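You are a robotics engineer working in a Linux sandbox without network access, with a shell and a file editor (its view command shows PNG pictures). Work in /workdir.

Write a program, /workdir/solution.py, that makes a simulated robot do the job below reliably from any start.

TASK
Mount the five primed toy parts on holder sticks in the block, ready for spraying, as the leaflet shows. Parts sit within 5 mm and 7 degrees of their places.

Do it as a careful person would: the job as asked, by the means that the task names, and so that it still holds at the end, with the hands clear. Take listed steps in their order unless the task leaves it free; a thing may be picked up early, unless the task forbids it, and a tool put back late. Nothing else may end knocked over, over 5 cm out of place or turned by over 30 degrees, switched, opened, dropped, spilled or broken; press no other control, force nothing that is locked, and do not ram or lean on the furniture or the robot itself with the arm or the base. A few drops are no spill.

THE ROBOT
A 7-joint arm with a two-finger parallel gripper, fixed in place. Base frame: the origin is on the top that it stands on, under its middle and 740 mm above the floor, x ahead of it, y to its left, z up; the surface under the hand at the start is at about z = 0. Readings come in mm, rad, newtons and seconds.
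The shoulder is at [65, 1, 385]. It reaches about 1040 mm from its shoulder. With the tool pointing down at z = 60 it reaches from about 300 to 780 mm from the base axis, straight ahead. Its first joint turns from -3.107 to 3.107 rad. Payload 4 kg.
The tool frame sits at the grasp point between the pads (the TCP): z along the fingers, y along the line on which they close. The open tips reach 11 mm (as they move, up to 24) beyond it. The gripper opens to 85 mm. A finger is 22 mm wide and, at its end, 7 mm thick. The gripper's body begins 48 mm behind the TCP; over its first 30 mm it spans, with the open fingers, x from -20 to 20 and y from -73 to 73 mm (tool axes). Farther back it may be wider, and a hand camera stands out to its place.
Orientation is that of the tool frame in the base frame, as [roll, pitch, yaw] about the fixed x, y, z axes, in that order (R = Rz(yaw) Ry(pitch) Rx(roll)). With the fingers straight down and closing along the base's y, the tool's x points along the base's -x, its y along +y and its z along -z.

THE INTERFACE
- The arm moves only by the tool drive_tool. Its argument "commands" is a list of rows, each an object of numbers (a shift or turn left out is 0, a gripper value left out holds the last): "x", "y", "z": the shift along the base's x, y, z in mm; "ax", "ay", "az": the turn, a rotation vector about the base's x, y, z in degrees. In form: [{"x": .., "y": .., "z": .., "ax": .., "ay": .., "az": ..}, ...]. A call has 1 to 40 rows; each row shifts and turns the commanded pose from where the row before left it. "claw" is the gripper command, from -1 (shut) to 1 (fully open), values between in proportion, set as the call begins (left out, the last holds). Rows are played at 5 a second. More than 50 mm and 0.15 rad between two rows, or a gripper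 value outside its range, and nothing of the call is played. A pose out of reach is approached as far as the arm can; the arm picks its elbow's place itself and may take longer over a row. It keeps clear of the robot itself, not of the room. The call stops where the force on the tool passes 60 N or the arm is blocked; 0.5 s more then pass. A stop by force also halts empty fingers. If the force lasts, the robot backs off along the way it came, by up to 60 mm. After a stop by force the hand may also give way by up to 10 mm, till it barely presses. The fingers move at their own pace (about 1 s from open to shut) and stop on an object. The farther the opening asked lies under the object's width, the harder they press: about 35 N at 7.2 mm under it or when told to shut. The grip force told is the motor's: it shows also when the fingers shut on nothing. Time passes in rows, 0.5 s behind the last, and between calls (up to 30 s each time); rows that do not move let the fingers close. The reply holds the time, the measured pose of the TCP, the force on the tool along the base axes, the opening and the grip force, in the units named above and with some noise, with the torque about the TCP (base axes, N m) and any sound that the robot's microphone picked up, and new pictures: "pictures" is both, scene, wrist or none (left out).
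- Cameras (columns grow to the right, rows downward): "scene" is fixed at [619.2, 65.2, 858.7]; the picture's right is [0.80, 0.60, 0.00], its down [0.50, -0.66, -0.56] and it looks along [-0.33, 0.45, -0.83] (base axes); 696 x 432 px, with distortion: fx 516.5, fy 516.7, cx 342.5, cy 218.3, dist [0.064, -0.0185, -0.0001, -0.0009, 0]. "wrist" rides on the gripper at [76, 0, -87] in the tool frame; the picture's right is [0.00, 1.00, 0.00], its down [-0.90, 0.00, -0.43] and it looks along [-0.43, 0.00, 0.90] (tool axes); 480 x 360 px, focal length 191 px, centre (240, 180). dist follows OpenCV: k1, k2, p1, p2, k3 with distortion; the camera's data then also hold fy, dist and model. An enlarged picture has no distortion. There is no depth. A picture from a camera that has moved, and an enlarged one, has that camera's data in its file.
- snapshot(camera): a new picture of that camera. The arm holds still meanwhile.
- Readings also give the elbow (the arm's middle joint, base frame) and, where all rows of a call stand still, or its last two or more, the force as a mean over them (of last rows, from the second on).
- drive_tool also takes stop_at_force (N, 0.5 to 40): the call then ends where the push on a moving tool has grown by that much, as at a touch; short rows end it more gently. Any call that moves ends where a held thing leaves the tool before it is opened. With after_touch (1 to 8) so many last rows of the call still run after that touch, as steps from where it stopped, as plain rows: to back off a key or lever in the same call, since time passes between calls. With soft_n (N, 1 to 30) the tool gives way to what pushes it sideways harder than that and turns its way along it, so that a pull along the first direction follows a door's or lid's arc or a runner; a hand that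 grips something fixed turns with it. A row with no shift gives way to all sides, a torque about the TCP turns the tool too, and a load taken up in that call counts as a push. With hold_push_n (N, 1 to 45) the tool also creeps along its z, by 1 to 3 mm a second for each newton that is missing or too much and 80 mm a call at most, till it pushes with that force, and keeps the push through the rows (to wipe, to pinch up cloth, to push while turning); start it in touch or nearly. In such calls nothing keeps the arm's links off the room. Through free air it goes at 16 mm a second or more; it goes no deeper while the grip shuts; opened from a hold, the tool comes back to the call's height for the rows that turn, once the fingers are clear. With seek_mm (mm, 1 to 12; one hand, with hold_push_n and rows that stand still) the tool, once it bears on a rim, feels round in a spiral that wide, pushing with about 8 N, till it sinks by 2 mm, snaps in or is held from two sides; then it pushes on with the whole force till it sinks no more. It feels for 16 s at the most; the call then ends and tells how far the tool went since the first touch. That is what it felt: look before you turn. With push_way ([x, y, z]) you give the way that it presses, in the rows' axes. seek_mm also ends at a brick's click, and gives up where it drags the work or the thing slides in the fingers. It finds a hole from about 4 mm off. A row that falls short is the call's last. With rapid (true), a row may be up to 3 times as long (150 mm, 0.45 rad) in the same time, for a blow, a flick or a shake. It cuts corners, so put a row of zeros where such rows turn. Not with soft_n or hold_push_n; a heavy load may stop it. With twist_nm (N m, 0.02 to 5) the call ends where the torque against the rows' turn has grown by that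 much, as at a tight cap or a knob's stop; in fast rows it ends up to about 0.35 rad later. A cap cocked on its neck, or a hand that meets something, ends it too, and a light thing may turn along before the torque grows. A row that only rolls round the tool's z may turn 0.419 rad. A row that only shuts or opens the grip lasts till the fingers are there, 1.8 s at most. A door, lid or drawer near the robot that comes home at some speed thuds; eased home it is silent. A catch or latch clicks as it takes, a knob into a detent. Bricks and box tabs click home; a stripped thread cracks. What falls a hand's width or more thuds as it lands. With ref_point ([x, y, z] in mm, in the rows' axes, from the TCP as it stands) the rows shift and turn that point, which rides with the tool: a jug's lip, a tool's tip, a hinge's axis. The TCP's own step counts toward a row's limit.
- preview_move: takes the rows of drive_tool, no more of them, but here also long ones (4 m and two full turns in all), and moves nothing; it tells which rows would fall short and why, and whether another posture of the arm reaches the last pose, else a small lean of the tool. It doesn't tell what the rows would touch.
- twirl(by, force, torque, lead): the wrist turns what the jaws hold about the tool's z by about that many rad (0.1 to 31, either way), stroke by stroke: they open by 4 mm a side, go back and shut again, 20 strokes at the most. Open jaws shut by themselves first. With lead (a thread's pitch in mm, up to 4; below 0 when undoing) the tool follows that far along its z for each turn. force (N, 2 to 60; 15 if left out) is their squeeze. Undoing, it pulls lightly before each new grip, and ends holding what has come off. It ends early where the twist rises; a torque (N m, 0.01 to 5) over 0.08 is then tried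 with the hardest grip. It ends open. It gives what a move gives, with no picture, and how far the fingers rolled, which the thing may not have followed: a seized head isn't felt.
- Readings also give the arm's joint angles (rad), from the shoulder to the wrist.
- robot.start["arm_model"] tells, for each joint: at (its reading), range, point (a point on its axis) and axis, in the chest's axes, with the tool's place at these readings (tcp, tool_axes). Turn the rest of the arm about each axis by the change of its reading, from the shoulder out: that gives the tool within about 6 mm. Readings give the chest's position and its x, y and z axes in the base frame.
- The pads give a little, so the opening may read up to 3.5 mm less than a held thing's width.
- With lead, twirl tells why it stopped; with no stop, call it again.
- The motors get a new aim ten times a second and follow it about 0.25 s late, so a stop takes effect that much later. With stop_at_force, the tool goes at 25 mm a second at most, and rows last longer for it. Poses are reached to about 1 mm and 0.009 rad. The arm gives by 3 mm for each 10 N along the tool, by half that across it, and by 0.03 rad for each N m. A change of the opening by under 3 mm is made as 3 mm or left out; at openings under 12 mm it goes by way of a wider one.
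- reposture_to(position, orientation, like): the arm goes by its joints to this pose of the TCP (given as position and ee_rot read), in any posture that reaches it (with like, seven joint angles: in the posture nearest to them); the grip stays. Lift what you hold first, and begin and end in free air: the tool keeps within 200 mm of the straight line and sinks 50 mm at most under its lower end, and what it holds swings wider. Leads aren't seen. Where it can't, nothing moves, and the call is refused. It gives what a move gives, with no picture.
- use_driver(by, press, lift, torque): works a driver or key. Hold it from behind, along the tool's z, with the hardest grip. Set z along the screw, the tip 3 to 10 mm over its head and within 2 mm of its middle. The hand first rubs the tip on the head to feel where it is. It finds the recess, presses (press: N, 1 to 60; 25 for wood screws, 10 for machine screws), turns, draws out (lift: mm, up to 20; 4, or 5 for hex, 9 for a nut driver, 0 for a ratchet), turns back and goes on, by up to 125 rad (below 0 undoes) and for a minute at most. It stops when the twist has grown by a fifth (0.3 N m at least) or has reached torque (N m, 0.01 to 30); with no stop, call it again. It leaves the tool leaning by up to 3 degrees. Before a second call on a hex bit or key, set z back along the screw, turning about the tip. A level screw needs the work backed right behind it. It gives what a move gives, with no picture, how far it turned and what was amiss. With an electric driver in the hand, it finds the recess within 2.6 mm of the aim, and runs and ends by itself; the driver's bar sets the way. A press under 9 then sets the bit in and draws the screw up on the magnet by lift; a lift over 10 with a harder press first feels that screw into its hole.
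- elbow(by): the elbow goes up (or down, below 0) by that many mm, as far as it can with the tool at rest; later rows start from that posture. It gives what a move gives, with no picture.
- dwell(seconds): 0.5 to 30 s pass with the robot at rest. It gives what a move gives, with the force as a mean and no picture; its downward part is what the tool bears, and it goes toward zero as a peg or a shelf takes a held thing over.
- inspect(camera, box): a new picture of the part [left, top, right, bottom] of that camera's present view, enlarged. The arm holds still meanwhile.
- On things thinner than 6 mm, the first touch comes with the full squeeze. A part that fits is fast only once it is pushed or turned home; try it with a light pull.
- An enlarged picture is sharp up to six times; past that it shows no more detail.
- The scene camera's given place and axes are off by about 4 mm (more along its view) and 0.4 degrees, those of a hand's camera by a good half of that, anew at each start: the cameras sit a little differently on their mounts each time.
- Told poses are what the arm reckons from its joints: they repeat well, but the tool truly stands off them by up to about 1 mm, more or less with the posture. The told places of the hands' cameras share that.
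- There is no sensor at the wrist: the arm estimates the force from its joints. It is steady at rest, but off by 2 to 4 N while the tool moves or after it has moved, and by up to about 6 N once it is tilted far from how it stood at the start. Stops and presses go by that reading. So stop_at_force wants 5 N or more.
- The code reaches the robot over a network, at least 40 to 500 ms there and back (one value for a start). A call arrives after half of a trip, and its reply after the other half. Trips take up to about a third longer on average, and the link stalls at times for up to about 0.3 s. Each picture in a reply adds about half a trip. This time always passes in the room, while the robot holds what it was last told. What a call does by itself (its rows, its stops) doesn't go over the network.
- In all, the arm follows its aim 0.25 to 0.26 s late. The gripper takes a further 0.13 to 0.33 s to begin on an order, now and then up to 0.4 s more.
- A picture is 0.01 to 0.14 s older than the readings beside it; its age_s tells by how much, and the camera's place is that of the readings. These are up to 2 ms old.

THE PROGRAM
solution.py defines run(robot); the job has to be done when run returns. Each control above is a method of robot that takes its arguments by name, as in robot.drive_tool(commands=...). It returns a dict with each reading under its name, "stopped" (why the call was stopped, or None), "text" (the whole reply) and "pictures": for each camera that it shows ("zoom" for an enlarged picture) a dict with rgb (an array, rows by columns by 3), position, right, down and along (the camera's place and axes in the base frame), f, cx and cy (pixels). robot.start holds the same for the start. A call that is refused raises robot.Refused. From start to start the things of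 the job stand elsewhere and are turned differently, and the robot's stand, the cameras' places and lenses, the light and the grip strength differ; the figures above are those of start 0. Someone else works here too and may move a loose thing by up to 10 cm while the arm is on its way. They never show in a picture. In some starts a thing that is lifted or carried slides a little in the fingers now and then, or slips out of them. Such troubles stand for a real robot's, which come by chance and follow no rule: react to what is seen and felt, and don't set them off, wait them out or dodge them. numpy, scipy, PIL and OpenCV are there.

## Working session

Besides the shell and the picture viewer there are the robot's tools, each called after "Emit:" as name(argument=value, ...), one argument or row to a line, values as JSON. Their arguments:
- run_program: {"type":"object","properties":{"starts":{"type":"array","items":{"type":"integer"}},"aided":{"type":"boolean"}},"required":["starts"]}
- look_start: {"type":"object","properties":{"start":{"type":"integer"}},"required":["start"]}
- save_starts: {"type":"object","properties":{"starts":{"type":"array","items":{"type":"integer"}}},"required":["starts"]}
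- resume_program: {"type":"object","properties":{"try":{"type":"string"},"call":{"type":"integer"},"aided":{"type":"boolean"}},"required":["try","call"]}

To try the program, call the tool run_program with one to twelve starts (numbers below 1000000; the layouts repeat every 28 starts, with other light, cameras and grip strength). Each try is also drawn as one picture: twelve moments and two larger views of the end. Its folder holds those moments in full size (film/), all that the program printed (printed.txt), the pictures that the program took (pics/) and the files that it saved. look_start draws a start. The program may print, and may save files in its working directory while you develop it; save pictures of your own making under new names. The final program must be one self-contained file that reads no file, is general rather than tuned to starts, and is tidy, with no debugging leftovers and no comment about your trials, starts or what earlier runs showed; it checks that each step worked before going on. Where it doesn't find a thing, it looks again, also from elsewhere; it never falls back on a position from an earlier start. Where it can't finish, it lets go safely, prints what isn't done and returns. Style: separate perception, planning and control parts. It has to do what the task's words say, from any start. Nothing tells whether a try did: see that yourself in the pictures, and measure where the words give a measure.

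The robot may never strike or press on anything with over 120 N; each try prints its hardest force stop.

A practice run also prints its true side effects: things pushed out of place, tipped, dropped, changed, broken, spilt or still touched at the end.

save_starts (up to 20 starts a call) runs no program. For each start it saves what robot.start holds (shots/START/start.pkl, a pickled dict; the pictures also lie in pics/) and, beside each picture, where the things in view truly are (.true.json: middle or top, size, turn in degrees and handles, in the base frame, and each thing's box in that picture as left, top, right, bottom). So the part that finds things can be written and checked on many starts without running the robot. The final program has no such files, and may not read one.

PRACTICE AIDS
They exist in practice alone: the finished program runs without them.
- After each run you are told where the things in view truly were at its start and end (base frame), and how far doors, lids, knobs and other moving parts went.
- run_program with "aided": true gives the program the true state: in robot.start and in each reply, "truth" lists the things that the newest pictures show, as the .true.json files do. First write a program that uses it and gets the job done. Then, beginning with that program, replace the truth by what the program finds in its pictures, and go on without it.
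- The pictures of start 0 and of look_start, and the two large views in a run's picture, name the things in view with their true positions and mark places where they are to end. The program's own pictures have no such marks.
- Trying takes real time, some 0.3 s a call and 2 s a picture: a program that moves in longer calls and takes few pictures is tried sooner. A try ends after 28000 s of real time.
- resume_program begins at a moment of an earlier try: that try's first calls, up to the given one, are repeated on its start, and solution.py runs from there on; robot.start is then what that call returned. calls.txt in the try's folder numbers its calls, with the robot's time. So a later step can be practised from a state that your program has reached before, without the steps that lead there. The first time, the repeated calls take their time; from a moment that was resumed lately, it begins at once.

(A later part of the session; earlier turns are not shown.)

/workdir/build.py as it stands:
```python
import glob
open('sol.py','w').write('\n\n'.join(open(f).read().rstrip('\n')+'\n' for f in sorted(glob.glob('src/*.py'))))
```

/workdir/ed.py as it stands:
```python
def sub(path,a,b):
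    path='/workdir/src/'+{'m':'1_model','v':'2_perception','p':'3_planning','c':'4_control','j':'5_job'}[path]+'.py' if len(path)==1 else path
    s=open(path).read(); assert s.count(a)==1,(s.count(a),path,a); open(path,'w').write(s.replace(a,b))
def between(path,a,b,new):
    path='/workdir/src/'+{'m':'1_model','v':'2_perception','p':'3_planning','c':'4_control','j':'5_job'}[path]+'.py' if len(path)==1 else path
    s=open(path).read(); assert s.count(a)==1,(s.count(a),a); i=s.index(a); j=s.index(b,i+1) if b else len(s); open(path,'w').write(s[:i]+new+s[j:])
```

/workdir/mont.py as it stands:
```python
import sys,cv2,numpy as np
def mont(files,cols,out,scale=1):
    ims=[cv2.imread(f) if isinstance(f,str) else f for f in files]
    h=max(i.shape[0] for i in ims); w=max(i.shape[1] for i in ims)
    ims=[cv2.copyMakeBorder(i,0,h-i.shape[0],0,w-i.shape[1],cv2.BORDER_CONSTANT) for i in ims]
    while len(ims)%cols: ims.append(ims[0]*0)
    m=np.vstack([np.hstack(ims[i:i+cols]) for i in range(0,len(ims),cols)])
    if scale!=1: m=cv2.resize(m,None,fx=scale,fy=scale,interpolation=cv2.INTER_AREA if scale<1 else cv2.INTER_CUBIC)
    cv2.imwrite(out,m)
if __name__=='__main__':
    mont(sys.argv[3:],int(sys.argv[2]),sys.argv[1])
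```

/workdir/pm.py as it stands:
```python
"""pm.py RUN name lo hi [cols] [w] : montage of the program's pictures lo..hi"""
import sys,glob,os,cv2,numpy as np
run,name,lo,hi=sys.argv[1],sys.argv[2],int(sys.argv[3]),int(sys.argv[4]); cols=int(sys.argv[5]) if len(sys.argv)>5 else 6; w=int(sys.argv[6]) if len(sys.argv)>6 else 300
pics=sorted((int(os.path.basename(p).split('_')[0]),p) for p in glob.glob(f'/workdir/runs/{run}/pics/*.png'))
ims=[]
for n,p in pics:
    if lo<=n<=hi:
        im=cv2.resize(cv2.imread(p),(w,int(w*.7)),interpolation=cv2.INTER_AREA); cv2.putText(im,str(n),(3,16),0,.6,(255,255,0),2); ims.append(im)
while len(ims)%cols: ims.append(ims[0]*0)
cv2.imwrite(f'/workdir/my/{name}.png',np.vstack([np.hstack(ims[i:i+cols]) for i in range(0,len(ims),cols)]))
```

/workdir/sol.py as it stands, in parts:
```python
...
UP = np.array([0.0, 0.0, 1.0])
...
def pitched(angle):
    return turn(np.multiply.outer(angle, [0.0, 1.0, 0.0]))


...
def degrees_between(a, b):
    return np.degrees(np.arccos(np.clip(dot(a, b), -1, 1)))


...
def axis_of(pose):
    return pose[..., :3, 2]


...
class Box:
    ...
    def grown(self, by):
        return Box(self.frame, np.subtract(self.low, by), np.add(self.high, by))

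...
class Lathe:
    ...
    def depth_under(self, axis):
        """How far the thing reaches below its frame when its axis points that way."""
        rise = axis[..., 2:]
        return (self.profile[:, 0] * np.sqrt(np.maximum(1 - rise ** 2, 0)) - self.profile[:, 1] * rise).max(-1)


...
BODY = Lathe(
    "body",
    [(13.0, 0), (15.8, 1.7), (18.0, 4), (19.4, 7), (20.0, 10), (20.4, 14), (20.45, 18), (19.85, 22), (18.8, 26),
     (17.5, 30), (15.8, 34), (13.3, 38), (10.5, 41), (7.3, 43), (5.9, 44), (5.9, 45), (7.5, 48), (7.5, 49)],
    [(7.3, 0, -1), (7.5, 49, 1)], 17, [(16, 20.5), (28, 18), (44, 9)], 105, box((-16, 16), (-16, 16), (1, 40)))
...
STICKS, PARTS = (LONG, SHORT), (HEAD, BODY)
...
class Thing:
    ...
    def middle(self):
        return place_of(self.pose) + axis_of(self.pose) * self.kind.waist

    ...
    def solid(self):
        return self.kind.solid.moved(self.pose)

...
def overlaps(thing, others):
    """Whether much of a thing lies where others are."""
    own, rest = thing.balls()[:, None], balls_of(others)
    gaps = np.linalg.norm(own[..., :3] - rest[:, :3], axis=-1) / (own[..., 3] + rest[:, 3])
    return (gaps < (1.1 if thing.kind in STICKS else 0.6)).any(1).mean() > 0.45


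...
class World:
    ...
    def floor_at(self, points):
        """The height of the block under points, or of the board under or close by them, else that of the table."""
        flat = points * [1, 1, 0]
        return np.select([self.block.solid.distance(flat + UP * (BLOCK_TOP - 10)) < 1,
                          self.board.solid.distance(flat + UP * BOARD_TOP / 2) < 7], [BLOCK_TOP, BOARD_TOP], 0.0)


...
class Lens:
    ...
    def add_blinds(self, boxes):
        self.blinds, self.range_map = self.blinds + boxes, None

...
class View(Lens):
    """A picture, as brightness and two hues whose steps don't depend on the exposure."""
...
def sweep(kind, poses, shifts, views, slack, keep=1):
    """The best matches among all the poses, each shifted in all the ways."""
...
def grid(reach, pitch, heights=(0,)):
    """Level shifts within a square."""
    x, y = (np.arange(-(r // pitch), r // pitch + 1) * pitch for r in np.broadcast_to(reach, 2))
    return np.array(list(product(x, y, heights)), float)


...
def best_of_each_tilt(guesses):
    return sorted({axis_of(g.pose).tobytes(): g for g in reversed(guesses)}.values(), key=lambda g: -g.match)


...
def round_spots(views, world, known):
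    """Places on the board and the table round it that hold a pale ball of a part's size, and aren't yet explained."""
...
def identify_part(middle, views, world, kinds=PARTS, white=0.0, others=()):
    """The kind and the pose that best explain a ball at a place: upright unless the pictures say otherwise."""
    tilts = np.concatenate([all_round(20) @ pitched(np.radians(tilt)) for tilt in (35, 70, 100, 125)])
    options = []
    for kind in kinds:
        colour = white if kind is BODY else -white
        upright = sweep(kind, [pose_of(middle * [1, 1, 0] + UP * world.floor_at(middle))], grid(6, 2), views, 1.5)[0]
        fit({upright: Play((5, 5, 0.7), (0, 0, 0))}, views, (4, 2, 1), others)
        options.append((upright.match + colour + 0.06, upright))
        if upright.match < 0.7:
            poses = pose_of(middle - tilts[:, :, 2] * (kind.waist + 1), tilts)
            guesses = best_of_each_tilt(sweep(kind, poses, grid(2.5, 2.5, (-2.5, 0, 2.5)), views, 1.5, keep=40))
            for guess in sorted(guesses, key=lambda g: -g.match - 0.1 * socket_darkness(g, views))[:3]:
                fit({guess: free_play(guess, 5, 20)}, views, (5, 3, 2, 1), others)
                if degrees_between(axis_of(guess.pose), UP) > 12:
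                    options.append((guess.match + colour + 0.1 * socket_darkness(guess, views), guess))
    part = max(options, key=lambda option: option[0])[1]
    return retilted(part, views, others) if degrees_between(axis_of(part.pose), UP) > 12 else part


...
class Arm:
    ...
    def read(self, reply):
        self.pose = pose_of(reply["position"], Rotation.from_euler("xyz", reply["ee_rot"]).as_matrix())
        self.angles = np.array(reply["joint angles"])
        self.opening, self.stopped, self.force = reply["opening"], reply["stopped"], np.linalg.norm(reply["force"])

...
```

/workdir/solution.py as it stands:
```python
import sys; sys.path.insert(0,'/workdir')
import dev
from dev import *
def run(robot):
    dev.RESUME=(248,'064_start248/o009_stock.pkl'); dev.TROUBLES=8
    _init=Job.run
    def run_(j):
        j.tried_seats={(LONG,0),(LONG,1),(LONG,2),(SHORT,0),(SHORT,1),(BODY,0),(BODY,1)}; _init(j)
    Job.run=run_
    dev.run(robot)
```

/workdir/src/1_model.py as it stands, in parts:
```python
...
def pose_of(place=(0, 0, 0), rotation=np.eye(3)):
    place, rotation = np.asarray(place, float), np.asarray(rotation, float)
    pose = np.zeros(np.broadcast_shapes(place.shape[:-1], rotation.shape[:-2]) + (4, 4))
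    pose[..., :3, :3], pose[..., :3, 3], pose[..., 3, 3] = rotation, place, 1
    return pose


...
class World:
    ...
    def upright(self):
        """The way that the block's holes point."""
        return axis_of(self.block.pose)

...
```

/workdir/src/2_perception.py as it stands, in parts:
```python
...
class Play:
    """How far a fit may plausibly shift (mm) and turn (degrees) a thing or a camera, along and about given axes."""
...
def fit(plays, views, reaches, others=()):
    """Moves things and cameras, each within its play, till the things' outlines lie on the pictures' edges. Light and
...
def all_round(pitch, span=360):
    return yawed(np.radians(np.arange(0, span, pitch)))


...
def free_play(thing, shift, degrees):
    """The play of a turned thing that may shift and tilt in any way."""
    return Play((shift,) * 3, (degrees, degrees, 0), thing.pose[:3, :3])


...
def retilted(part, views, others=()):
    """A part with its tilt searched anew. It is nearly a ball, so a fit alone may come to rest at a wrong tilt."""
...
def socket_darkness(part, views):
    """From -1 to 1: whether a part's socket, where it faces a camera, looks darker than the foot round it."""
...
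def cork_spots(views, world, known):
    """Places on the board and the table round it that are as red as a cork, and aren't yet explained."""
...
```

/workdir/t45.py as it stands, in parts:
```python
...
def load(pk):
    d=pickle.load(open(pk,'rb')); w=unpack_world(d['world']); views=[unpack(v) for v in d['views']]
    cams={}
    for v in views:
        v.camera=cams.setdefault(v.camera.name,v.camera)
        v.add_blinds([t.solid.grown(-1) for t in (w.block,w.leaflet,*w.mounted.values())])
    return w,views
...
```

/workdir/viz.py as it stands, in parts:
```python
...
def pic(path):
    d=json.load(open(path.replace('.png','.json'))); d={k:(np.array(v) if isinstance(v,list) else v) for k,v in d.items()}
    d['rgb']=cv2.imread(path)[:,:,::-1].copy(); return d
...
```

View /workdir/my/a.png

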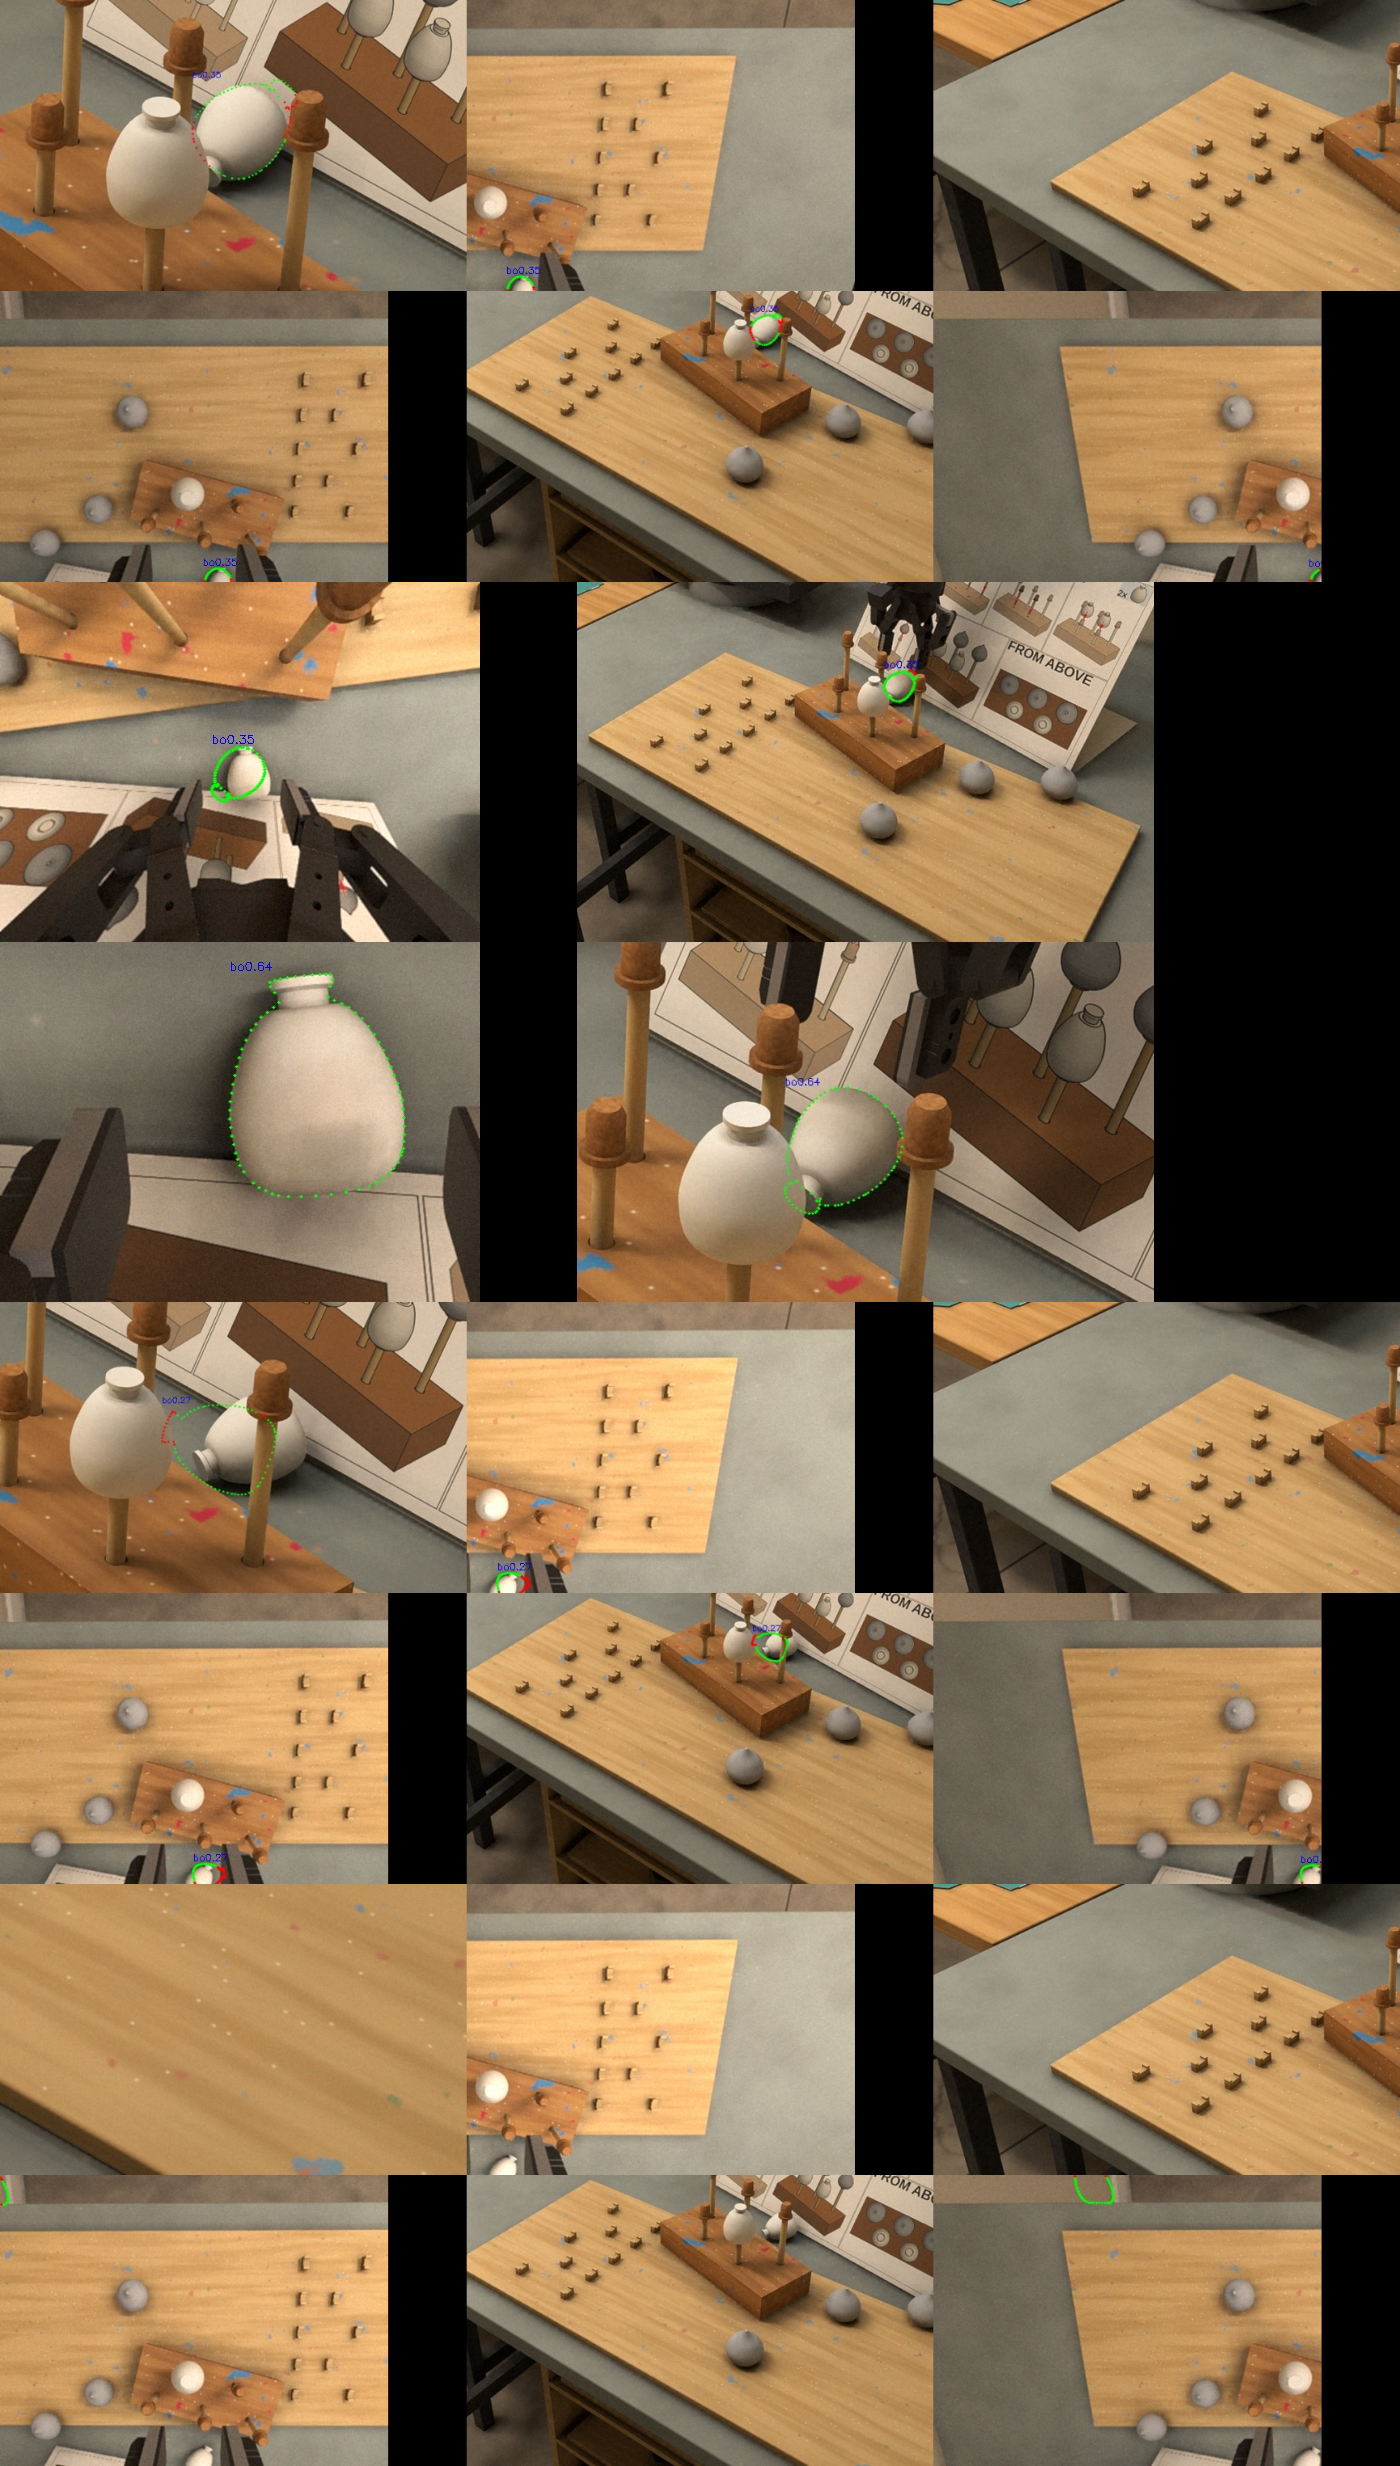

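```bash
cd /workdir; diff <(cat sol.py) solution.py | cut -c1-200 | head -150; sed -n 1,40p t45.py
```

```text
1,2318c1,3
< """Mounts five primed toy parts on holder sticks in the block, in the leaflet's order.
< 
< The parts of this file: geometry (what the things look like), perception (where they are), planning (how the arm
< gets there), control (moving it) and the job itself. Lengths are in mm, poses are 4 x 4 matrices in the base frame.
< """
< from collections import Counter
< from copy import copy
< from dataclasses import dataclass, field
< from functools import lru_cache
< from itertools import accumulate, product
< 
< import cv2
< import numpy as np
< from scipy.sparse.csgraph import dijkstra
< from scipy.spatial import KDTree
< from scipy.spatial.transform import Rotation
< 
< # ======================================================================================================================
< # Geometry
< # ======================================================================================================================
< 
< UP = np.array([0.0, 0.0, 1.0])
< 
< 
< def first(items):
<     return next(iter(items), None)
< 
< 
< def unit(v):
<     return v / np.maximum(np.linalg.norm(v, axis=-1, keepdims=True), 1e-9)
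< 
< 
< def dot(a, b):
<     return np.einsum("...i,...i->...", a, b)
< 
< 
< def turn(vector):
<     """Rotation matrices of rotation vectors."""
<     vector = np.array(vector, float)
<     return Rotation.from_rotvec(vector.reshape(-1, 3)).as_matrix().reshape(vector.shape[:-1] + (3, 3))
< 
< 
< def yawed(angle):
<     return turn(np.multiply.outer(angle, UP))
< 
< 
< def pitched(angle):
<     return turn(np.multiply.outer(angle, [0.0, 1.0, 0.0]))
< 
< 
< def aligning(a, b):
<     """The smallest rotation that takes direction a to direction b."""
<     axis = np.cross(a, b) + 1e-7 * np.cross(a, [0.6, 0.8, 0.0])
<     return turn(unit(axis) * np.arccos(np.clip(dot(a, b), -1, 1))[..., None])
< 
< 
< def degrees_between(a, b):
<     return np.degrees(np.arccos(np.clip(dot(a, b), -1, 1)))
< 
< 
< def pose_of(place=(0, 0, 0), rotation=np.eye(3)):
<     place, rotation = np.asarray(place, float), np.asarray(rotation, float)
<     pose = np.zeros(np.broadcast_shapes(place.shape[:-1], rotation.shape[:-2]) + (4, 4))
<     pose[..., :3, :3], pose[..., :3, 3], pose[..., 3, 3] = rotation, place, 1
<     return pose
< 
< 
< def place_of(pose):
<     return pose[..., :3, 3]
< 
< 
< def axis_of(pose):
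<     return pose[..., :3, 2]
< 
< 
< def yaw_of(pose):
<     return np.arctan2(pose[1, 0], pose[0, 0])
< 
< 
< def shifted(pose, by):
<     return pose_of(place_of(pose) + by, pose[..., :3, :3])
< 
< 
< def inverse(pose):
<     back = np.swapaxes(pose[..., :3, :3], -1, -2)
<     return pose_of(-np.einsum("...ij,...j->...i", back, place_of(pose)), back)
< 
< 
< def carried(pose, points):
<     """Points (n, 3) of a frame in the frame's parent, for one pose or a stack of them."""
<     return np.asarray(points) @ np.swapaxes(pose[..., :3, :3], -1, -2) + place_of(pose)[..., None, :]
< 
< 
< def pose_error(pose, target):
<     """The shift and the rotation vector that lead from one pose to another."""
<     return place_of(target) - place_of(pose), Rotation.from_matrix(target[:3, :3] @ pose[:3, :3].T).as_rotvec()
< 
< 
< def circle(radius, centre, count):
<     """Points and tangents of a level circle."""
<     angle = np.arange(count) * 2 * np.pi / count
<     spokes = np.c_[np.cos(angle), np.sin(angle), 0 * angle]
<     return spokes * radius + centre, np.cross(UP, spokes)
< 
< 
< @dataclass
< class Box:
<     frame: np.ndarray
<     low: tuple
<     high: tuple
< 
<     def moved(self, pose):
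<         return Box(pose @ self.frame, self.low, self.high)
< 
<     def grown(self, by):
<         return Box(self.frame, np.subtract(self.low, by), np.add(self.high, by))
< 
<     def distance(self, points):
<         """Signed distance of points from the box."""
<         local = (points - place_of(self.frame)) @ self.frame[:3, :3]
<         beyond = np.maximum(self.low - local, local - self.high)
<         return np.linalg.norm(np.maximum(beyond, 0), axis=-1) + np.minimum(beyond.max(-1), 0)
< 
<     def nearest_point(self, point):
<         return carried(self.frame, np.clip(carried(inverse(self.frame), [point]), self.low, self.high))[0]
< 
<     def entry(self, origin, rays):
<         """How far along each ray the box begins; infinite where the ray misses it."""
<         start = (origin - place_of(self.frame)) @ self.frame[:3, :3]
<         rays = rays @ self.frame[:3, :3] + 1e-9
<         a, b = (self.low - start) / rays, (self.high - start) / rays
<         near, far = np.minimum(a, b).max(-1), np.maximum(a, b).min(-1)
<         return np.where((near < far) & (near > 0), near, np.inf)
< 
<     def rim_points(self, pitch):
<         """Points along the twelve edges."""
<         ticks = [np.linspace(a, b, int((b - a) / pitch) + 2) for a, b in zip(self.low, self.high)]
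<         points = np.array(list(product(*ticks)))
<         on_faces = (np.isclose(points, self.low) | np.isclose(points, self.high)).sum(1)
<         return carried(self.frame, points[on_faces >= 2])
< 
< 
< def box(x, y, z, frame=np.eye(4)):
<     return Box(frame, *np.array([sorted(x), sorted(y), sorted(z)], float).T)
< 
< 
< class Lathe:
<     """A turned thing. Its frame lies in the middle of its foot, with z along its axis."""
< 
"""Per-camera share of pale samples at true parts and at false round spots."""
import re,glob,sys
from viz import *
def stocks():
    for f in sorted(glob.glob('runs/0[3-6]*/log.txt')):
        pk=None
        for l in open(f):
            m=re.search(r'(o\d+_stock.pkl)',l)
            if m: pk=f[:-7]+m[1]
            if pk and re.match(r'\s*\d+\s+stock \[',l):
                ts=[(k,np.array(p.split(),float),float(t),float(mm)) for k,p,t,mm in re.findall(r"'(\w+) ?@\[(.*?)\]t([\d.]+)m([\d.-]+)s",l)]
                yield pk,ts; pk=None
def load(pk):
    d=pickle.load(open(pk,'rb')); w=unpack_world(d['world']); views=[unpack(v) for v in d['views']]
    cams={}
    for v in views:
        v.camera=cams.setdefault(v.camera.name,v.camera)
        v.add_blinds([t.solid.grown(-1) for t in (w.block,w.leaflet,*w.mounted.values())])
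    return w,views
def shares(middle,views,w):
    y=tints(middle+grid(6,6)+UP*5,views,w.board)[...,2]; out=[]
    for name in('wrist','scene'):
        a=y[[v.camera.name==name for v in views]]; a=a[np.isfinite(a)]
        out.append((round(float((a<-.18).mean()),2),round(float(np.median(a)),2)) if len(a)>=5 else None)
    return out
if __name__=='__main__':
    S=list(stocks()); part=int(sys.argv[1]); nt=0
    for i,(pk,ts) in enumerate(S):
        if i%2!=part: continue
        try: w,views=load(pk)
        except Exception as e: continue
        true=[t for t in ts if t[0] in('head','body')]
        for k,p,t,mm in true:
            s=shares(p,views,w); nt+=1
            if any(x and x[0]<.6 for x in s): print('TRUE',pk[5:],k,p,t,mm,s,flush=True)
        if i%6<2:
            for sp in round_spots(views,w,list(w.mounted.values())):
                if all(np.linalg.norm(sp-p)>20 for k,p,_,_ in true): print('FALSE',pk[5:],sp.round(),shares(sp,views,w),flush=True)
    print('n true',nt)
```

```bash
cd /workdir; sed -n '100,200p' runs/065_start248/calls.txt | cut -c1-130 | grep -n "" | sed -n 1,5p; grep -nE "^ *(3[0-9][0-9]|4[0-9][0-9])" runs/065_start248/calls.txt | sed -n '110,160p' | cut -c1-150; cat src/1_model.py | sed -n 1,260p | grep -n -A12 "class Thing"
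```

```text
1:100 202.5 s inspect
2:101 202.6 s inspect
3:102 204.1 s drive_tool
4:103 205.1 s drive_tool
5:104 206.1 s drive_tool
409:409 665.1 s reposture_to
410:410 665.2 s inspect
411:411 665.3 s inspect
412:412 665.5 s inspect
413:413 665.7 s inspect
414:414 665.8 s inspect
415:415 666.0 s inspect
416:416 666.3 s inspect
417:417 666.5 s inspect
418:418 671.0 s inspect
419:419 676.4 s inspect
420:420 681.8 s inspect
421:421 687.1 s inspect
422:422 694.2 s drive_tool
423:423 697.3 s reposture_to
424:424 697.4 s snapshot
425:425 697.5 s inspect
426:426 697.8 s inspect
427:427 697.9 s inspect
428:428 700.4 s drive_tool
429:429 703.3 s reposture_to
430:430 703.4 s inspect
431:431 703.6 s inspect
432:432 703.7 s inspect
433:433 703.9 s inspect
434:434 704.0 s inspect
435:435 704.2 s inspect
436:436 704.5 s inspect
437:437 704.7 s inspect
438:438 708.5 s inspect
439:439 714.3 s inspect
440:440 719.6 s inspect
441:441 723.2 s inspect
442:442 729.9 s drive_tool
443:443 733.4 s reposture_to
444:444 733.5 s snapshot
445:445 733.6 s inspect
446:446 733.9 s inspect
447:447 734.0 s inspect
448:448 735.8 s drive_tool
449:449 739.4 s reposture_to
450:450 739.5 s inspect
451:451 739.6 s inspect
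452:452 739.8 s inspect
453:453 739.9 s inspect
454:454 740.1 s inspect
455:455 740.3 s inspect
456:456 740.6 s inspect
457:457 740.7 s inspect
458:458 744.7 s inspect
459:459 750.4 s inspect
230:class Thing:
231-    kind: object
232-    pose: np.ndarray
233-    match: float = 0.0  # how well the pictures bear out its outline
234-    shown: float = 0.0  # how many whole views of it they add up to
235-
236-    @property
237-    def middle(self):
238-        return place_of(self.pose) + axis_of(self.pose) * self.kind.waist
239-
240-    @property
241-    def evidence(self):
242-        return self.shown * (self.match - 0.2)
```

```bash
cd /workdir; cat solution.py | cut -c1-400; cat wrapper_last.py | cut -c1-220 | sed -n 1,140p; ls runs/065_start248/*.pkl runs/064_start248/*.pkl 2>/dev/null | head
```

```text
import sys; sys.path.insert(0,'/workdir')
import dev
from dev import *
def run(robot):
    dev.RESUME=(248,'064_start248/o009_stock.pkl'); dev.TROUBLES=8
    _init=Job.run
    def run_(j):
        j.tried_seats={(LONG,0),(LONG,1),(LONG,2),(SHORT,0),(SHORT,1),(BODY,0),(BODY,1)}; _init(j)
    Job.run=run_
    dev.run(robot)
import sys; sys.path.insert(0,'/workdir')
import dev
from dev import run
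dev.TROUBLES=12
runs/064_start248/o002_find_leaflet.pkl
runs/064_start248/o003_find_block.pkl
runs/064_start248/o009_stock.pkl
runs/064_start248/o024_stock.pkl
runs/064_start248/o042_stock.pkl
runs/064_start248/o057_stock.pkl
runs/064_start248/o072_stock.pkl
runs/064_start248/o089_find_held.pkl
runs/064_start248/o090_find_held.pkl
runs/064_start248/o092_find_held.pkl
```

```bash
cd /workdir; cat viz.py | cut -c1-200 | sed -n 1,80p; ls runs/065_start248/pics | grep -E "^(4[2-3][0-9])" | head -30; cat runs/065_start248/pics/430_*.json | head -c 700; sed -n 1,60p src/4_control.py | grep -n "class Eyes"; grep -n -A48 "class Eyes" src/4_control.py
```

```text
import cv2,numpy as np,json,pickle
import sol
from sol import *
from mont import mont
np.set_printoptions(precision=2,suppress=True,linewidth=170)
def pic(path):
    d=json.load(open(path.replace('.png','.json'))); d={k:(np.array(v) if isinstance(v,list) else v) for k,v in d.items()}
    d['rgb']=cv2.imread(path)[:,:,::-1].copy(); return d
def draw(view,things,rgb=None,scale=1,balls=(),crop=None):
    if rgb is None: rgb=view.rgb
    im=cv2.resize(rgb[:,:,::-1],None,fx=scale,fy=scale,interpolation=cv2.INTER_CUBIC).copy()
    allp=[]
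    for t in things:
        p,tg=outline(t.kind,t.pose,view); s=view.sees(p,balls); u=(view.project(p)+.5)*scale-.5
        allp.append(u)
        for x,ok in zip(u,s):
            if abs(x).max()<1e4: cv2.circle(im,tuple(int(round(v*8)) for v in x),8,(0,255,0) if ok else (0,0,255),-1,cv2.LINE_AA,3)
        x=u.min(0)
        if abs(x).max()<1e4: cv2.putText(im,f'{t.kind.name[:2]}{t.match:.2f}',(int(x[0]),int(x[1])-3),0,.4,(255,0,0),1)
    if crop is not None:
        u=np.vstack(allp); a=np.maximum(u.min(0)-crop,0).astype(int); b=(u.max(0)+crop).astype(int); im=im[a[1]:b[1],a[0]:b[0]]
    return im
_init=View.__init__
def _keep(self,picture,*a,**k):
    _init(self,picture,*a,**k); self.rgb=picture['rgb']; self.picture=picture
View.__init__=_keep
def load_log(path):
    log=pickle.load(open(path+'/log.pkl','rb')); cams={'scene':Camera('scene'),'wrist':Camera('wrist')}
    for e in log:
        e['view']=View(e['picture'],cams[e['cam']],[Box(*b) for b in e['blinds']])
    return log,cams

def pack(v): return dict(picture=v.picture,cam=(v.camera.name,v.camera.pose),blinds=[(b.frame,b.low,b.high) for b in v.blinds])
def unpack(d): return View(d['picture'],Camera(*d['cam']),[Box(*b) for b in d['blinds']])
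KINDS={k.name:k for k in KIT}
ALLK={k.name:k for k in list(KIT)+[BOARD,BLOCK,LEAFLET]}
def pack_world(w):
    p=lambda t:t and (t.kind.name,t.pose)
    return dict(board=p(w.board),leaflet=p(w.leaflet),block=p(w.block),rack=w.rack,loose=[p(t) for t in w.loose],mounted={(k.name,h):p(t) for (k,h),t in w.mounted.items()})
def unpack_world(d):
    u=lambda t:t and Thing(ALLK[t[0]],t[1])
    return World(u(d['board']),u(d['leaflet']),u(d['block']),(d['rack'] if abs(d['rack'][:3,3]).max()<30 else inverse(d['board'][1])@d['rack']) if isinstance(d['rack'],np.ndarray) else (pose_of((0,-4,
421_zoom.json
421_zoom.png
422_zoom.json
422_zoom.png
423_zoom.json
423_zoom.png
424_zoom.json
424_zoom.png
425_zoom.json
425_zoom.png
426_zoom.json
426_zoom.png
427_zoom.json
427_zoom.png
428_zoom.json
428_zoom.png
429_zoom.json
429_zoom.png
431_zoom.json
431_zoom.png
432_zoom.json
432_zoom.png
435_wrist.json
435_wrist.png
436_zoom.json
436_zoom.png
437_zoom.json
437_zoom.png
438_zoom.json
438_zoom.png
67:class Eyes:
68-    """Takes pictures with the two cameras."""
69-
70-    def __init__(self, robot, arm):
71-        self.robot, self.arm = robot, arm
72-        self.scene, self.wrist = Camera("scene"), Camera("wrist")
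73-        self.wrist_mount = inverse(arm.pose) @ self.lens(self.wrist, as_at_start=True).told
74-
75-    def lens(self, camera, as_at_start=False):
76-        lens = Lens(self.robot.start["pictures"][camera.name], camera, self.arm.solids())
77-        if camera is self.wrist and not as_at_start:
78-            lens.told = self.arm.pose @ self.wrist_mount
79-        return lens
80-
81-    def look(self, camera, points=None, margin=15.0):
82-        """A new picture, enlarged to show the points and some mm round them."""
83-        lens = self.lens(camera)
84-        if points is not None:
85-            pixels, rim = lens.project(points), margin / lens.pixel_size(points)[:, None]
86-            low, high = np.clip([(pixels - rim).min(0), (pixels + rim).max(0)], 0, lens.size)
87-            size = lens.size * max(((high - low) / lens.size).max(), 1 / 6)
88-            if size[0] < 0.93 * lens.size[0]:
89-                corner = np.clip((low + high - size) / 2, 0, lens.size - size)
90-                window = np.round([*corner, *corner + size]).astype(int).tolist()
91-                return View(self.robot.inspect(camera=camera.name, box=window)["pictures"]["zoom"], camera, lens.blinds)
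92-        return View(self.robot.snapshot(camera=camera.name)["pictures"][camera.name], camera, lens.blinds)cat: 'runs/065_start248/pics/430_*.json': No such file or directory
```

```bash
cd /workdir; python3 pm.py 065_start248 a 415 470 8 200; ls runs/065_start248/pics | grep png | sort -n | sed -n '1,3p;$p'; sed -n 1,200p dev.py | grep -n -B1 -A22 "RESUME" | cut -c1-200 | sed -n 1,70p
```

```text
353_zoom.png
356_zoom.png
357_zoom.png
588_zoom.png
4-from viz import *
5:TROUBLES=6; RESUME=None; LOG=None; T0=time.time()
6-def log(*a):
7-    print(f'{time.time()-T0:5.0f}',*a,file=LOG,flush=True)
8-def fmt(x):
9-    if isinstance(x,Thing): return f'{x.kind.name[:5]}@{x.middle.round(1)}t{degrees_between(axis_of(x.pose),UP):.1f}m{x.match:.2f}s{x.shown:.1f}'
10-    return str(x)
11-STATE={'n':0,'depth':0,'job':None}
12-def save(tag,views,things,others=()):
13-    ims=[]
14-    for v in views[:6]:
15-        im=draw(v,things,balls=()); ims.append(cv2.resize(im,(int(im.shape[1]*360/im.shape[0]),360),interpolation=cv2.INTER_AREA))
16-    STATE['n']+=1; name=f'o{STATE["n"]:03d}_{tag}'; mont(ims,min(len(ims),3),name+'.jpg'); return name
17-def wrap_fn(name,views_at):
18-    f=getattr(sol,name)
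19-    def g(*a,**k):
20-        r=f(*a,**k); vs=a[views_at]
21-        extra=''
22-        if name in('find_held','follow'): extra='moved '+str((r.middle-a[0].middle).round(1))+f' {degrees_between(axis_of(r.pose),axis_of(a[0].pose)):.1f}deg per view '+str(np.round([match_of(r,[v]
23-        tag=save(name,vs,[r]); log('   ',name,fmt(r),extra,tag)
24-        if name in('find_block','find_leaflet'): pickle.dump(dict(views=[pack(v) for v in vs],board=a[1].pose),open(tag+'.pkl','wb'))
25-        if name=='find_held': pickle.dump(dict(kind=a[0].kind.name,pose=a[0].pose,tool=a[1],views=[pack(v) for v in vs]),open(tag+'.pkl','wb'))
26-        return r
27-    setattr(sol,name,g)
--
128-        spy=Spy(robot)
129:        if RESUME:
130:            now=spy.start; spy.start=pickle.load(open(f'/workdir/shots/{RESUME[0]}/start.pkl','rb')); j=Job(spy); j.arm.read(now)
131:            d=pickle.load(open('/workdir/runs/'+RESUME[1],'rb')); j.world=unpack_world(d['world']); j.calibrated=True
132-            j.eyes.wrist.pose,j.eyes.scene.pose=d['views'][0]['cam'][1],d['views'][1]['cam'][1]
133-            for k in j.world.mounted: j.mountings[k]=1; j.tried_seats.add(k)
134-            j.run()
135-        else: sol.run(spy)
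136-    except Exception: log(traceback.format_exc()); print(traceback.format_exc()[-600:])
137-    print('; '.join(s for s in said if not s.startswith('Mounted')),f'[{time.time()-T0:.0f}s]')
138-_rk=sol.racked
139-def rk_(thing,views,world,others):
140-    r=_rk(thing,views,world,others)
141-    if thing.kind in STICKS: log('    racked',fmt(thing),'->',fmt(r) if r is not thing else 'same')
142-    return r
143-sol.racked=rk_
144-_cas=sol.caught_at_seat
145-def cas_(seated,views,others):
146-    t=time.time(); r=_cas(seated,views,others); log('    caught',fmt(r),'off',(r.middle-seated.middle).round(1),'per view',np.round([match_of(r,[v],others) for v in views],2).tolist(),f'{time.time
147-sol.caught_at_seat=cas_
148-inject('push_home','push')
```

View /workdir/my/a.png

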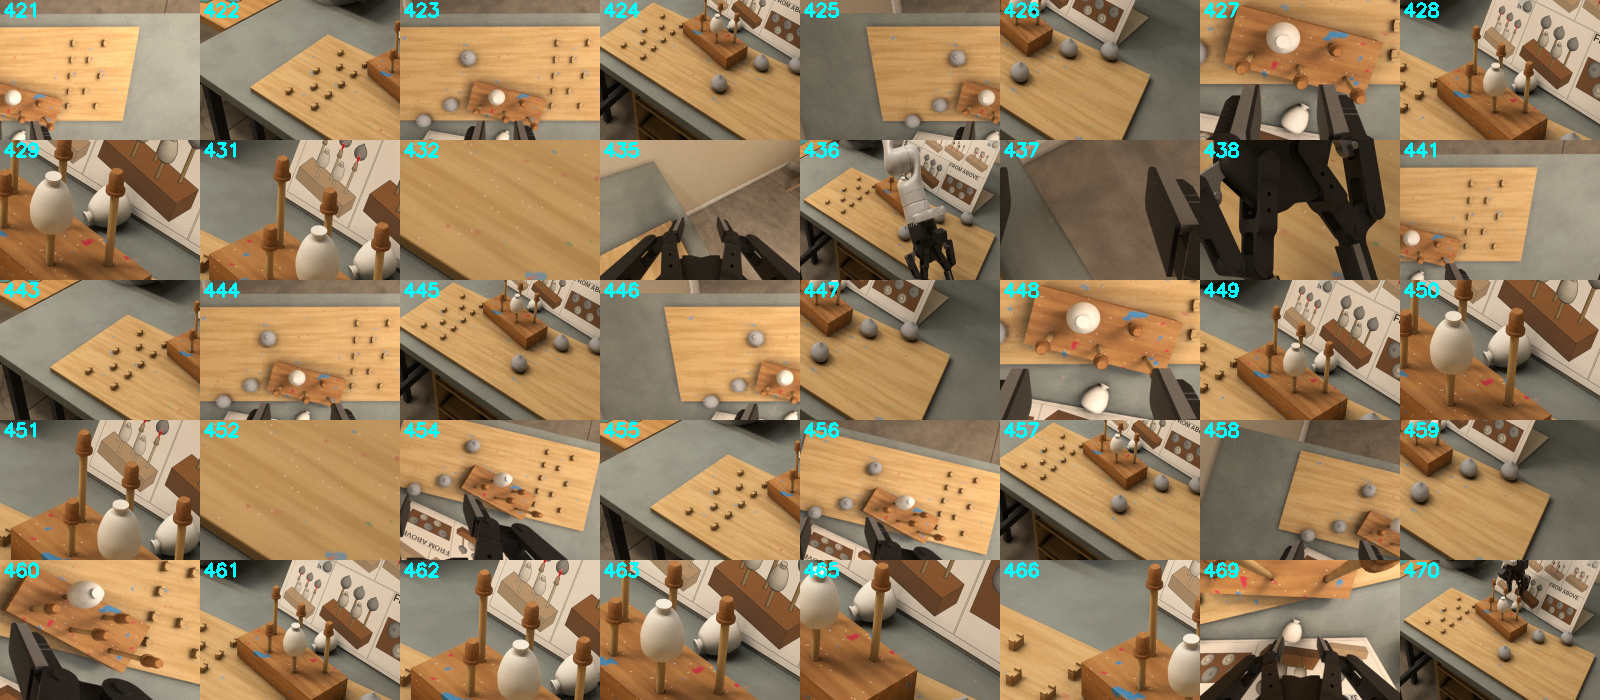

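```bash
cd /workdir; cat > t47.py <<'E'
from viz import *
import time
from t45 import load
w,v0=load('runs/064_start248/o009_stock.pkl')
cams={v.camera.name:v.camera for v in v0}
P='runs/065_start248/pics/%d_zoom.png'
def V(n):
    p=pic(P%n); name='scene' if abs(p['position'][2]-858)<150 and p['rgb'].shape[1]>600 else 'wrist'
    return View(p,cams[name],[])
def setup(ns,close):
    vs=[V(n) for n in ns]; c=V(close)
    for v in vs+[c]: v.add_blinds([t.solid.grown(-1) for t in (w.block,w.leaflet,*w.mounted.values())])
    return vs,c
if __name__=='__main__':
    print(w.mounted.keys(), w.block.middle)
    for ns,close in (((421,422,423,424,425,426),429),((441,443,444,445,446,447),450),((454,455,456,457,458,459),463)):
        vs,c=setup(ns,close); print([v.camera.name for v in vs])
        known=list(w.mounted.values())
        sp=round_spots(vs,w,known); print(np.round(sp,1))
        for m in sp:
            if np.linalg.norm(m[:2]-[184,500])<25:
                t=time.time(); r=identify_part(m,[c]+vs,w,[BODY],0,known); print(m.round(1),'->',r.middle.round(1),round(r.match,2),round(r.shown,1),axis_of(r.pose).round(2),f'{time.time()-t:.1f}s')
E
python3 t47.py
```

```text
dict_keys([]) [303.65 492.75  52.  ]
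['wrist', 'wrist', 'wrist', 'wrist', 'wrist', 'wrist']
[[300.  658.5  28.9]
 [446.5 597.3  29.5]
 [246.1 746.7  27.9]
 [219.7 537.3  20.1]
 [585.8 791.3  18.2]
 [583.2 717.8  22.9]]
['wrist', 'wrist', 'wrist', 'wrist', 'wrist', 'wrist']
[[299.9 658.5  28.6]
 [446.7 596.3  26.5]
 [246.1 746.7  27.9]
 [584.6 791.4  19.7]
 [193.5 651.3  21.3]
 [175.5 396.5  16.3]
 [208.9 433.2  22.5]
 [583.2 718.1  23.2]]
['wrist', 'wrist', 'wrist', 'wrist', 'wrist', 'wrist']
[[299.9 658.8  28.8]
 [441.5 599.9  28.4]
 [246.4 746.4  28.8]
 [218.8 439.7  23.5]
 [221.6 322.6  12.2]
 [227.9 466.6  18.9]
 [179.7 339.2  22.7]]
```

```bash
cd /workdir; cat runs/065_start248/pics/422_zoom.json | head -c 600; echo; cat runs/065_start248/pics/421_zoom.json | head -c 600; ls runs/064_start248/*stock.pkl; grep -c . runs/064_start248/log.txt
```

```text
{"position": [998.5, 907.2, 631.8], "right": [-0.6041, 0.7969, 0.0], "down": [0.4301, 0.3261, -0.8418], "along": [-0.6708, -0.5086, -0.5398], "f": 1420.8, "cx": 600.3, "cy": 153.7, "age_s": 0.068}
{"position": [384.1, 511.8, 461.5], "right": [0.001, -1.0, -0.006], "down": [-0.9748, -0.0022, 0.223], "along": [-0.2229, 0.0057, -0.9748], "f": 354.0, "cx": 35.2, "cy": 283.8, "age_s": 0.029}runs/064_start248/o009_stock.pkl
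runs/064_start248/o024_stock.pkl
runs/064_start248/o042_stock.pkl
runs/064_start248/o057_stock.pkl
runs/064_start248/o072_stock.pkl
runs/064_start248/o122_stock.pkl
226
```

```bash
cd /workdir; sed -i "s/name='scene' if .* else 'wrist'/name='scene' if abs(p['position'][0]-998.5)<1 else 'wrist'/; s/o009_stock/o122_stock/" t47.py; python3 t47.py
```

```text
dict_keys([(<sol.Lathe object at 0x7f0d669c5950>, 1), (<sol.Lathe object at 0x7f0d669c07c0>, 1), (<sol.Lathe object at 0x7f0d669c5950>, 0), (<sol.Lathe object at 0x7f0d672174d0>, 2), (<sol.Lathe object at 0x7f0d672174d0>, 1), (<sol.Lathe object at 0x7f0d669c07c0>, 0), (<sol.Lathe object at 0x7f0d6dc13bb0>, 2), (<sol.Lathe object at 0x7f0d6dc13bb0>, 1)]) [302.19 490.71  51.95]
['wrist', 'scene', 'wrist', 'scene', 'wrist', 'scene']
[[441.4 600.4  26.8]
 [299.5 659.2  27.2]
 [245.7 747.5  27.1]
 [187.9 488.9  18.9]
 [218.7 410.5  10.6]
 [585.9 791.3  18.3]
 [178.7 418.5  15.2]
 [626.6 305.7  19.2]]
[187.9 488.9  18.9] -> [189.9 487.6  15.5] 0.31 2.1 [-0.67  0.17  0.73] 3.8s
['wrist', 'scene', 'wrist', 'scene', 'wrist', 'scene']
[[441.5 600.4  26.8]
 [299.4 659.2  27. ]
 [245.6 747.4  27. ]
 [186.2 494.1  15.3]
 [190.4 363.7  18.1]
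 [585.3 791.7  18.5]
 [178.9 399.6  17.7]
 [626.3 306.   18.5]
 [197.3 433.9  15.3]]
[186.2 494.1  15.3] -> [184.6 492.   15. ] 0.25 2.4 [-0.88 -0.37  0.29] 3.8s
['wrist', 'scene', 'wrist', 'scene', 'wrist', 'scene']
[[441.9 600.   27.3]
 [299.7 659.4  27.8]
 [246.1 747.2  28.6]
 [197.  374.9  18.2]
 [218.8 437.5  21.8]
 [259.1 439.4  75.9]
 [228.2 464.3  12.6]
 [176.1 418.8  19.3]
 [221.8 327.8  21.8]
 [210.5 550.3  17.6]]
```

```bash
cd /workdir; cp -r src src_bak15; python3 - <<'E'
from ed import *
sub('v','''        if upright.match < 0.7:
            poses = pose_of(middle - tilts[:, :, 2] * (kind.waist + 1), tilts)
            guesses = best_of_each_tilt(sweep(kind, poses, grid(2.5, 2.5, (-2.5, 0, 2.5)), views, 1.5, keep=40))
''','''        poses = pose_of(middle - tilts[:, :, 2] * (kind.waist + 1), tilts)
        for shifts, enough in (grid(2.5, 2.5, (-2.5, 0, 2.5)), 0.7), (grid(15, 3), 0.42):
            if max(part.match for _, part in options if part.kind is kind) > enough:
                break
            guesses = best_of_each_tilt(sweep(kind, poses, shifts, views, 1.5, keep=40))
''')
E
python3 build.py; python3 t47.py | grep -- "->"; grep -n "def depth_under" -A8 src/1_model.py
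```

```text
[187.9 488.9  18.9] -> [176.5 502.8  19.5] 0.55 3.1 [ 0.81 -0.52 -0.26] 4.8s
[186.2 494.1  15.3] -> [184.6 492.   15. ] 0.25 2.4 [-0.88 -0.37  0.29] 4.7s
165:    def depth_under(self, axis):
166-        """How far the thing reaches below its frame when its axis points that way."""
167-        rise = axis[..., 2:]
168-        return (self.profile[:, 0] * np.sqrt(np.maximum(1 - rise ** 2, 0)) - self.profile[:, 1] * rise).max(-1)
169-
170-
171-def holder_stick(name, length):
172-    rod = length - 20
173-    profile = [(2.3, 0), (4, 2), (4, rod), (9, rod), (9, rod + 3), (7, rod + 3), (7, rod + 15), (4.7, length)]
```

```bash
cd /workdir; python3 - <<'E'
from ed import *
between('v','def identify_part(','def cork_spots(','''def identify_part(middle, views, world, kinds=PARTS, white=0.0, others=()):
    """The kind and the pose that best explain a ball at a place: upright unless the pictures say otherwise. If nothing
    fits well right there, a part that rests on its floor is sought round about."""
    tilts = np.concatenate([all_round(20) @ pitched(np.radians(tilt)) for tilt in (35, 70, 100, 125)])
    floor, axes, options = world.floor_at(middle), tilts[:, :, 2], []
    for kind in kinds:
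        colour = white if kind is BODY else -white
        upright = sweep(kind, [pose_of(middle * [1, 1, 0] + UP * floor)], grid(6, 2), views, 1.5)[0]
        fit({upright: Play((5, 5, 0.7), (0, 0, 0))}, views, (4, 2, 1), others)
        options.append((upright.match + colour + 0.06, upright))
        centred = middle - axes * (kind.waist + 1)
        resting = centred * [1, 1, 0] + np.outer(floor + kind.depth_under(axes), UP)
        for feet, shifts, enough in (centred, grid(2.5, 2.5, (-2.5, 0, 2.5)), 0.7), (resting, grid(18, 3), 0.42):
            if max(part.match for _, part in options if part.kind is kind) > enough:
                break
            guesses = best_of_each_tilt(sweep(kind, pose_of(feet, tilts), shifts, views, 1.5, keep=40))
            for guess in sorted(guesses, key=lambda g: -g.match - 0.1 * socket_darkness(g, views))[:3]:
                fit({guess: free_play(guess, 5, 20)}, views, (5, 3, 2, 1), others)
                if degrees_between(axis_of(guess.pose), UP) > 12:
                    options.append((guess.match + colour + 0.1 * socket_darkness(guess, views), guess))
    part = max(options, key=lambda option: option[0])[1]
    return retilted(part, views, others) if degrees_between(axis_of(part.pose), UP) > 12 else part


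''')
E
grep -n "def cork_spots" src/2_perception.py; python3 build.py; python3 t47.py | grep -- "->"; cat ed.py
```

```text
516:def cork_spots(views, world, known):
[187.9 488.9  18.9] -> [176.6 502.8  19.5] 0.56 3.2 [ 0.81 -0.52 -0.27] 5.7s
[186.2 494.1  15.3] -> [176.4 502.7  19.4] 0.54 3.3 [ 0.81 -0.53 -0.27] 5.5s
def sub(path,a,b):
    path='/workdir/src/'+{'m':'1_model','v':'2_perception','p':'3_planning','c':'4_control','j':'5_job'}[path]+'.py' if len(path)==1 else path
    s=open(path).read(); assert s.count(a)==1,(s.count(a),path,a); open(path,'w').write(s.replace(a,b))
def between(path,a,b,new):
    path='/workdir/src/'+{'m':'1_model','v':'2_perception','p':'3_planning','c':'4_control','j':'5_job'}[path]+'.py' if len(path)==1 else path
    s=open(path).read(); assert s.count(a)==1,(s.count(a),a); i=s.index(a); j=s.index(b,i+1) if b else len(s); open(path,'w').write(s[:i]+new+s[j:])
```

```bash
cd /workdir; cat > t48.py <<'E'
from t47 import *
import importlib.util,sys
def old_ip():
    src=open('src_bak15/2_perception.py').read(); i=src.index('def identify_part('); j=src.index('def cork_spots(')
    g=dict(vars(sol)); exec(src[i:j],g); return g['identify_part']
old=old_ip()
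for ns,close in (((421,422,423,424,425,426),429),((454,455,456,457,458,459),463)):
    vs,c=setup(ns,close)
    known=list(w.mounted.values())
    for m in round_spots(vs,w,known)[3:]:
        a=old(m,[c]+vs,w,[BODY],0,known); r=identify_part(m,[c]+vs,w,[BODY],0,known)
        print(m.round(),'old',a.middle.round(),round(a.match,2),round(a.shown,1),'new',r.middle.round(),round(r.match,2),round(r.shown,1),overlaps(r,known),flush=True)
E
python3 t48.py
```

```text
[188. 489.  19.] old [190. 488.  16.] 0.31 2.1 new [177. 503.  20.] 0.56 3.2 False
[219. 411.  11.] old [217. 410.   7.] 0.44 1.0 new [217. 410.   7.] 0.44 1.0 False
[586. 791.  18.] old [581. 791.  18.] 0.34 0.8 new [580. 789.  22.] 0.34 0.8 False
[179. 419.  15.] old [180. 420.  16.] 0.18 1.8 new [180. 419.  16.] 0.22 1.8 False
[627. 306.  19.] old [627. 306.  21.] 0.35 1.0 new [627. 306.  21.] 0.35 1.0 False
[197. 375.  18.] old [197. 373.  15.] 0.4 1.8 new [197. 373.  15.] 0.4 1.8 False
[219. 437.  22.] old [219. 441.  20.] 0.17 2.2 new [223. 447.  25.] 0.2 2.2 False
[259. 439.  76.] old [255. 437.  73.] 0.36 1.5 new [255. 437.  73.] 0.36 1.5 False
[228. 464.  13.] old [229. 464.   9.] 0.22 2.6 new [229. 464.   9.] 0.22 2.6 False
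[176. 419.  19.] old [175. 414.  13.] 0.27 2.3 new [175. 414.  13.] 0.27 2.3 False
[222. 328.  22.] old [222. 329.  23.] 0.18 3.5 new [223. 332.  22.] 0.18 3.4 False
[211. 550.  18.] old [211. 549.  17.] 0.12 4.7 new [211. 549.  17.] 0.12 4.7 False
```

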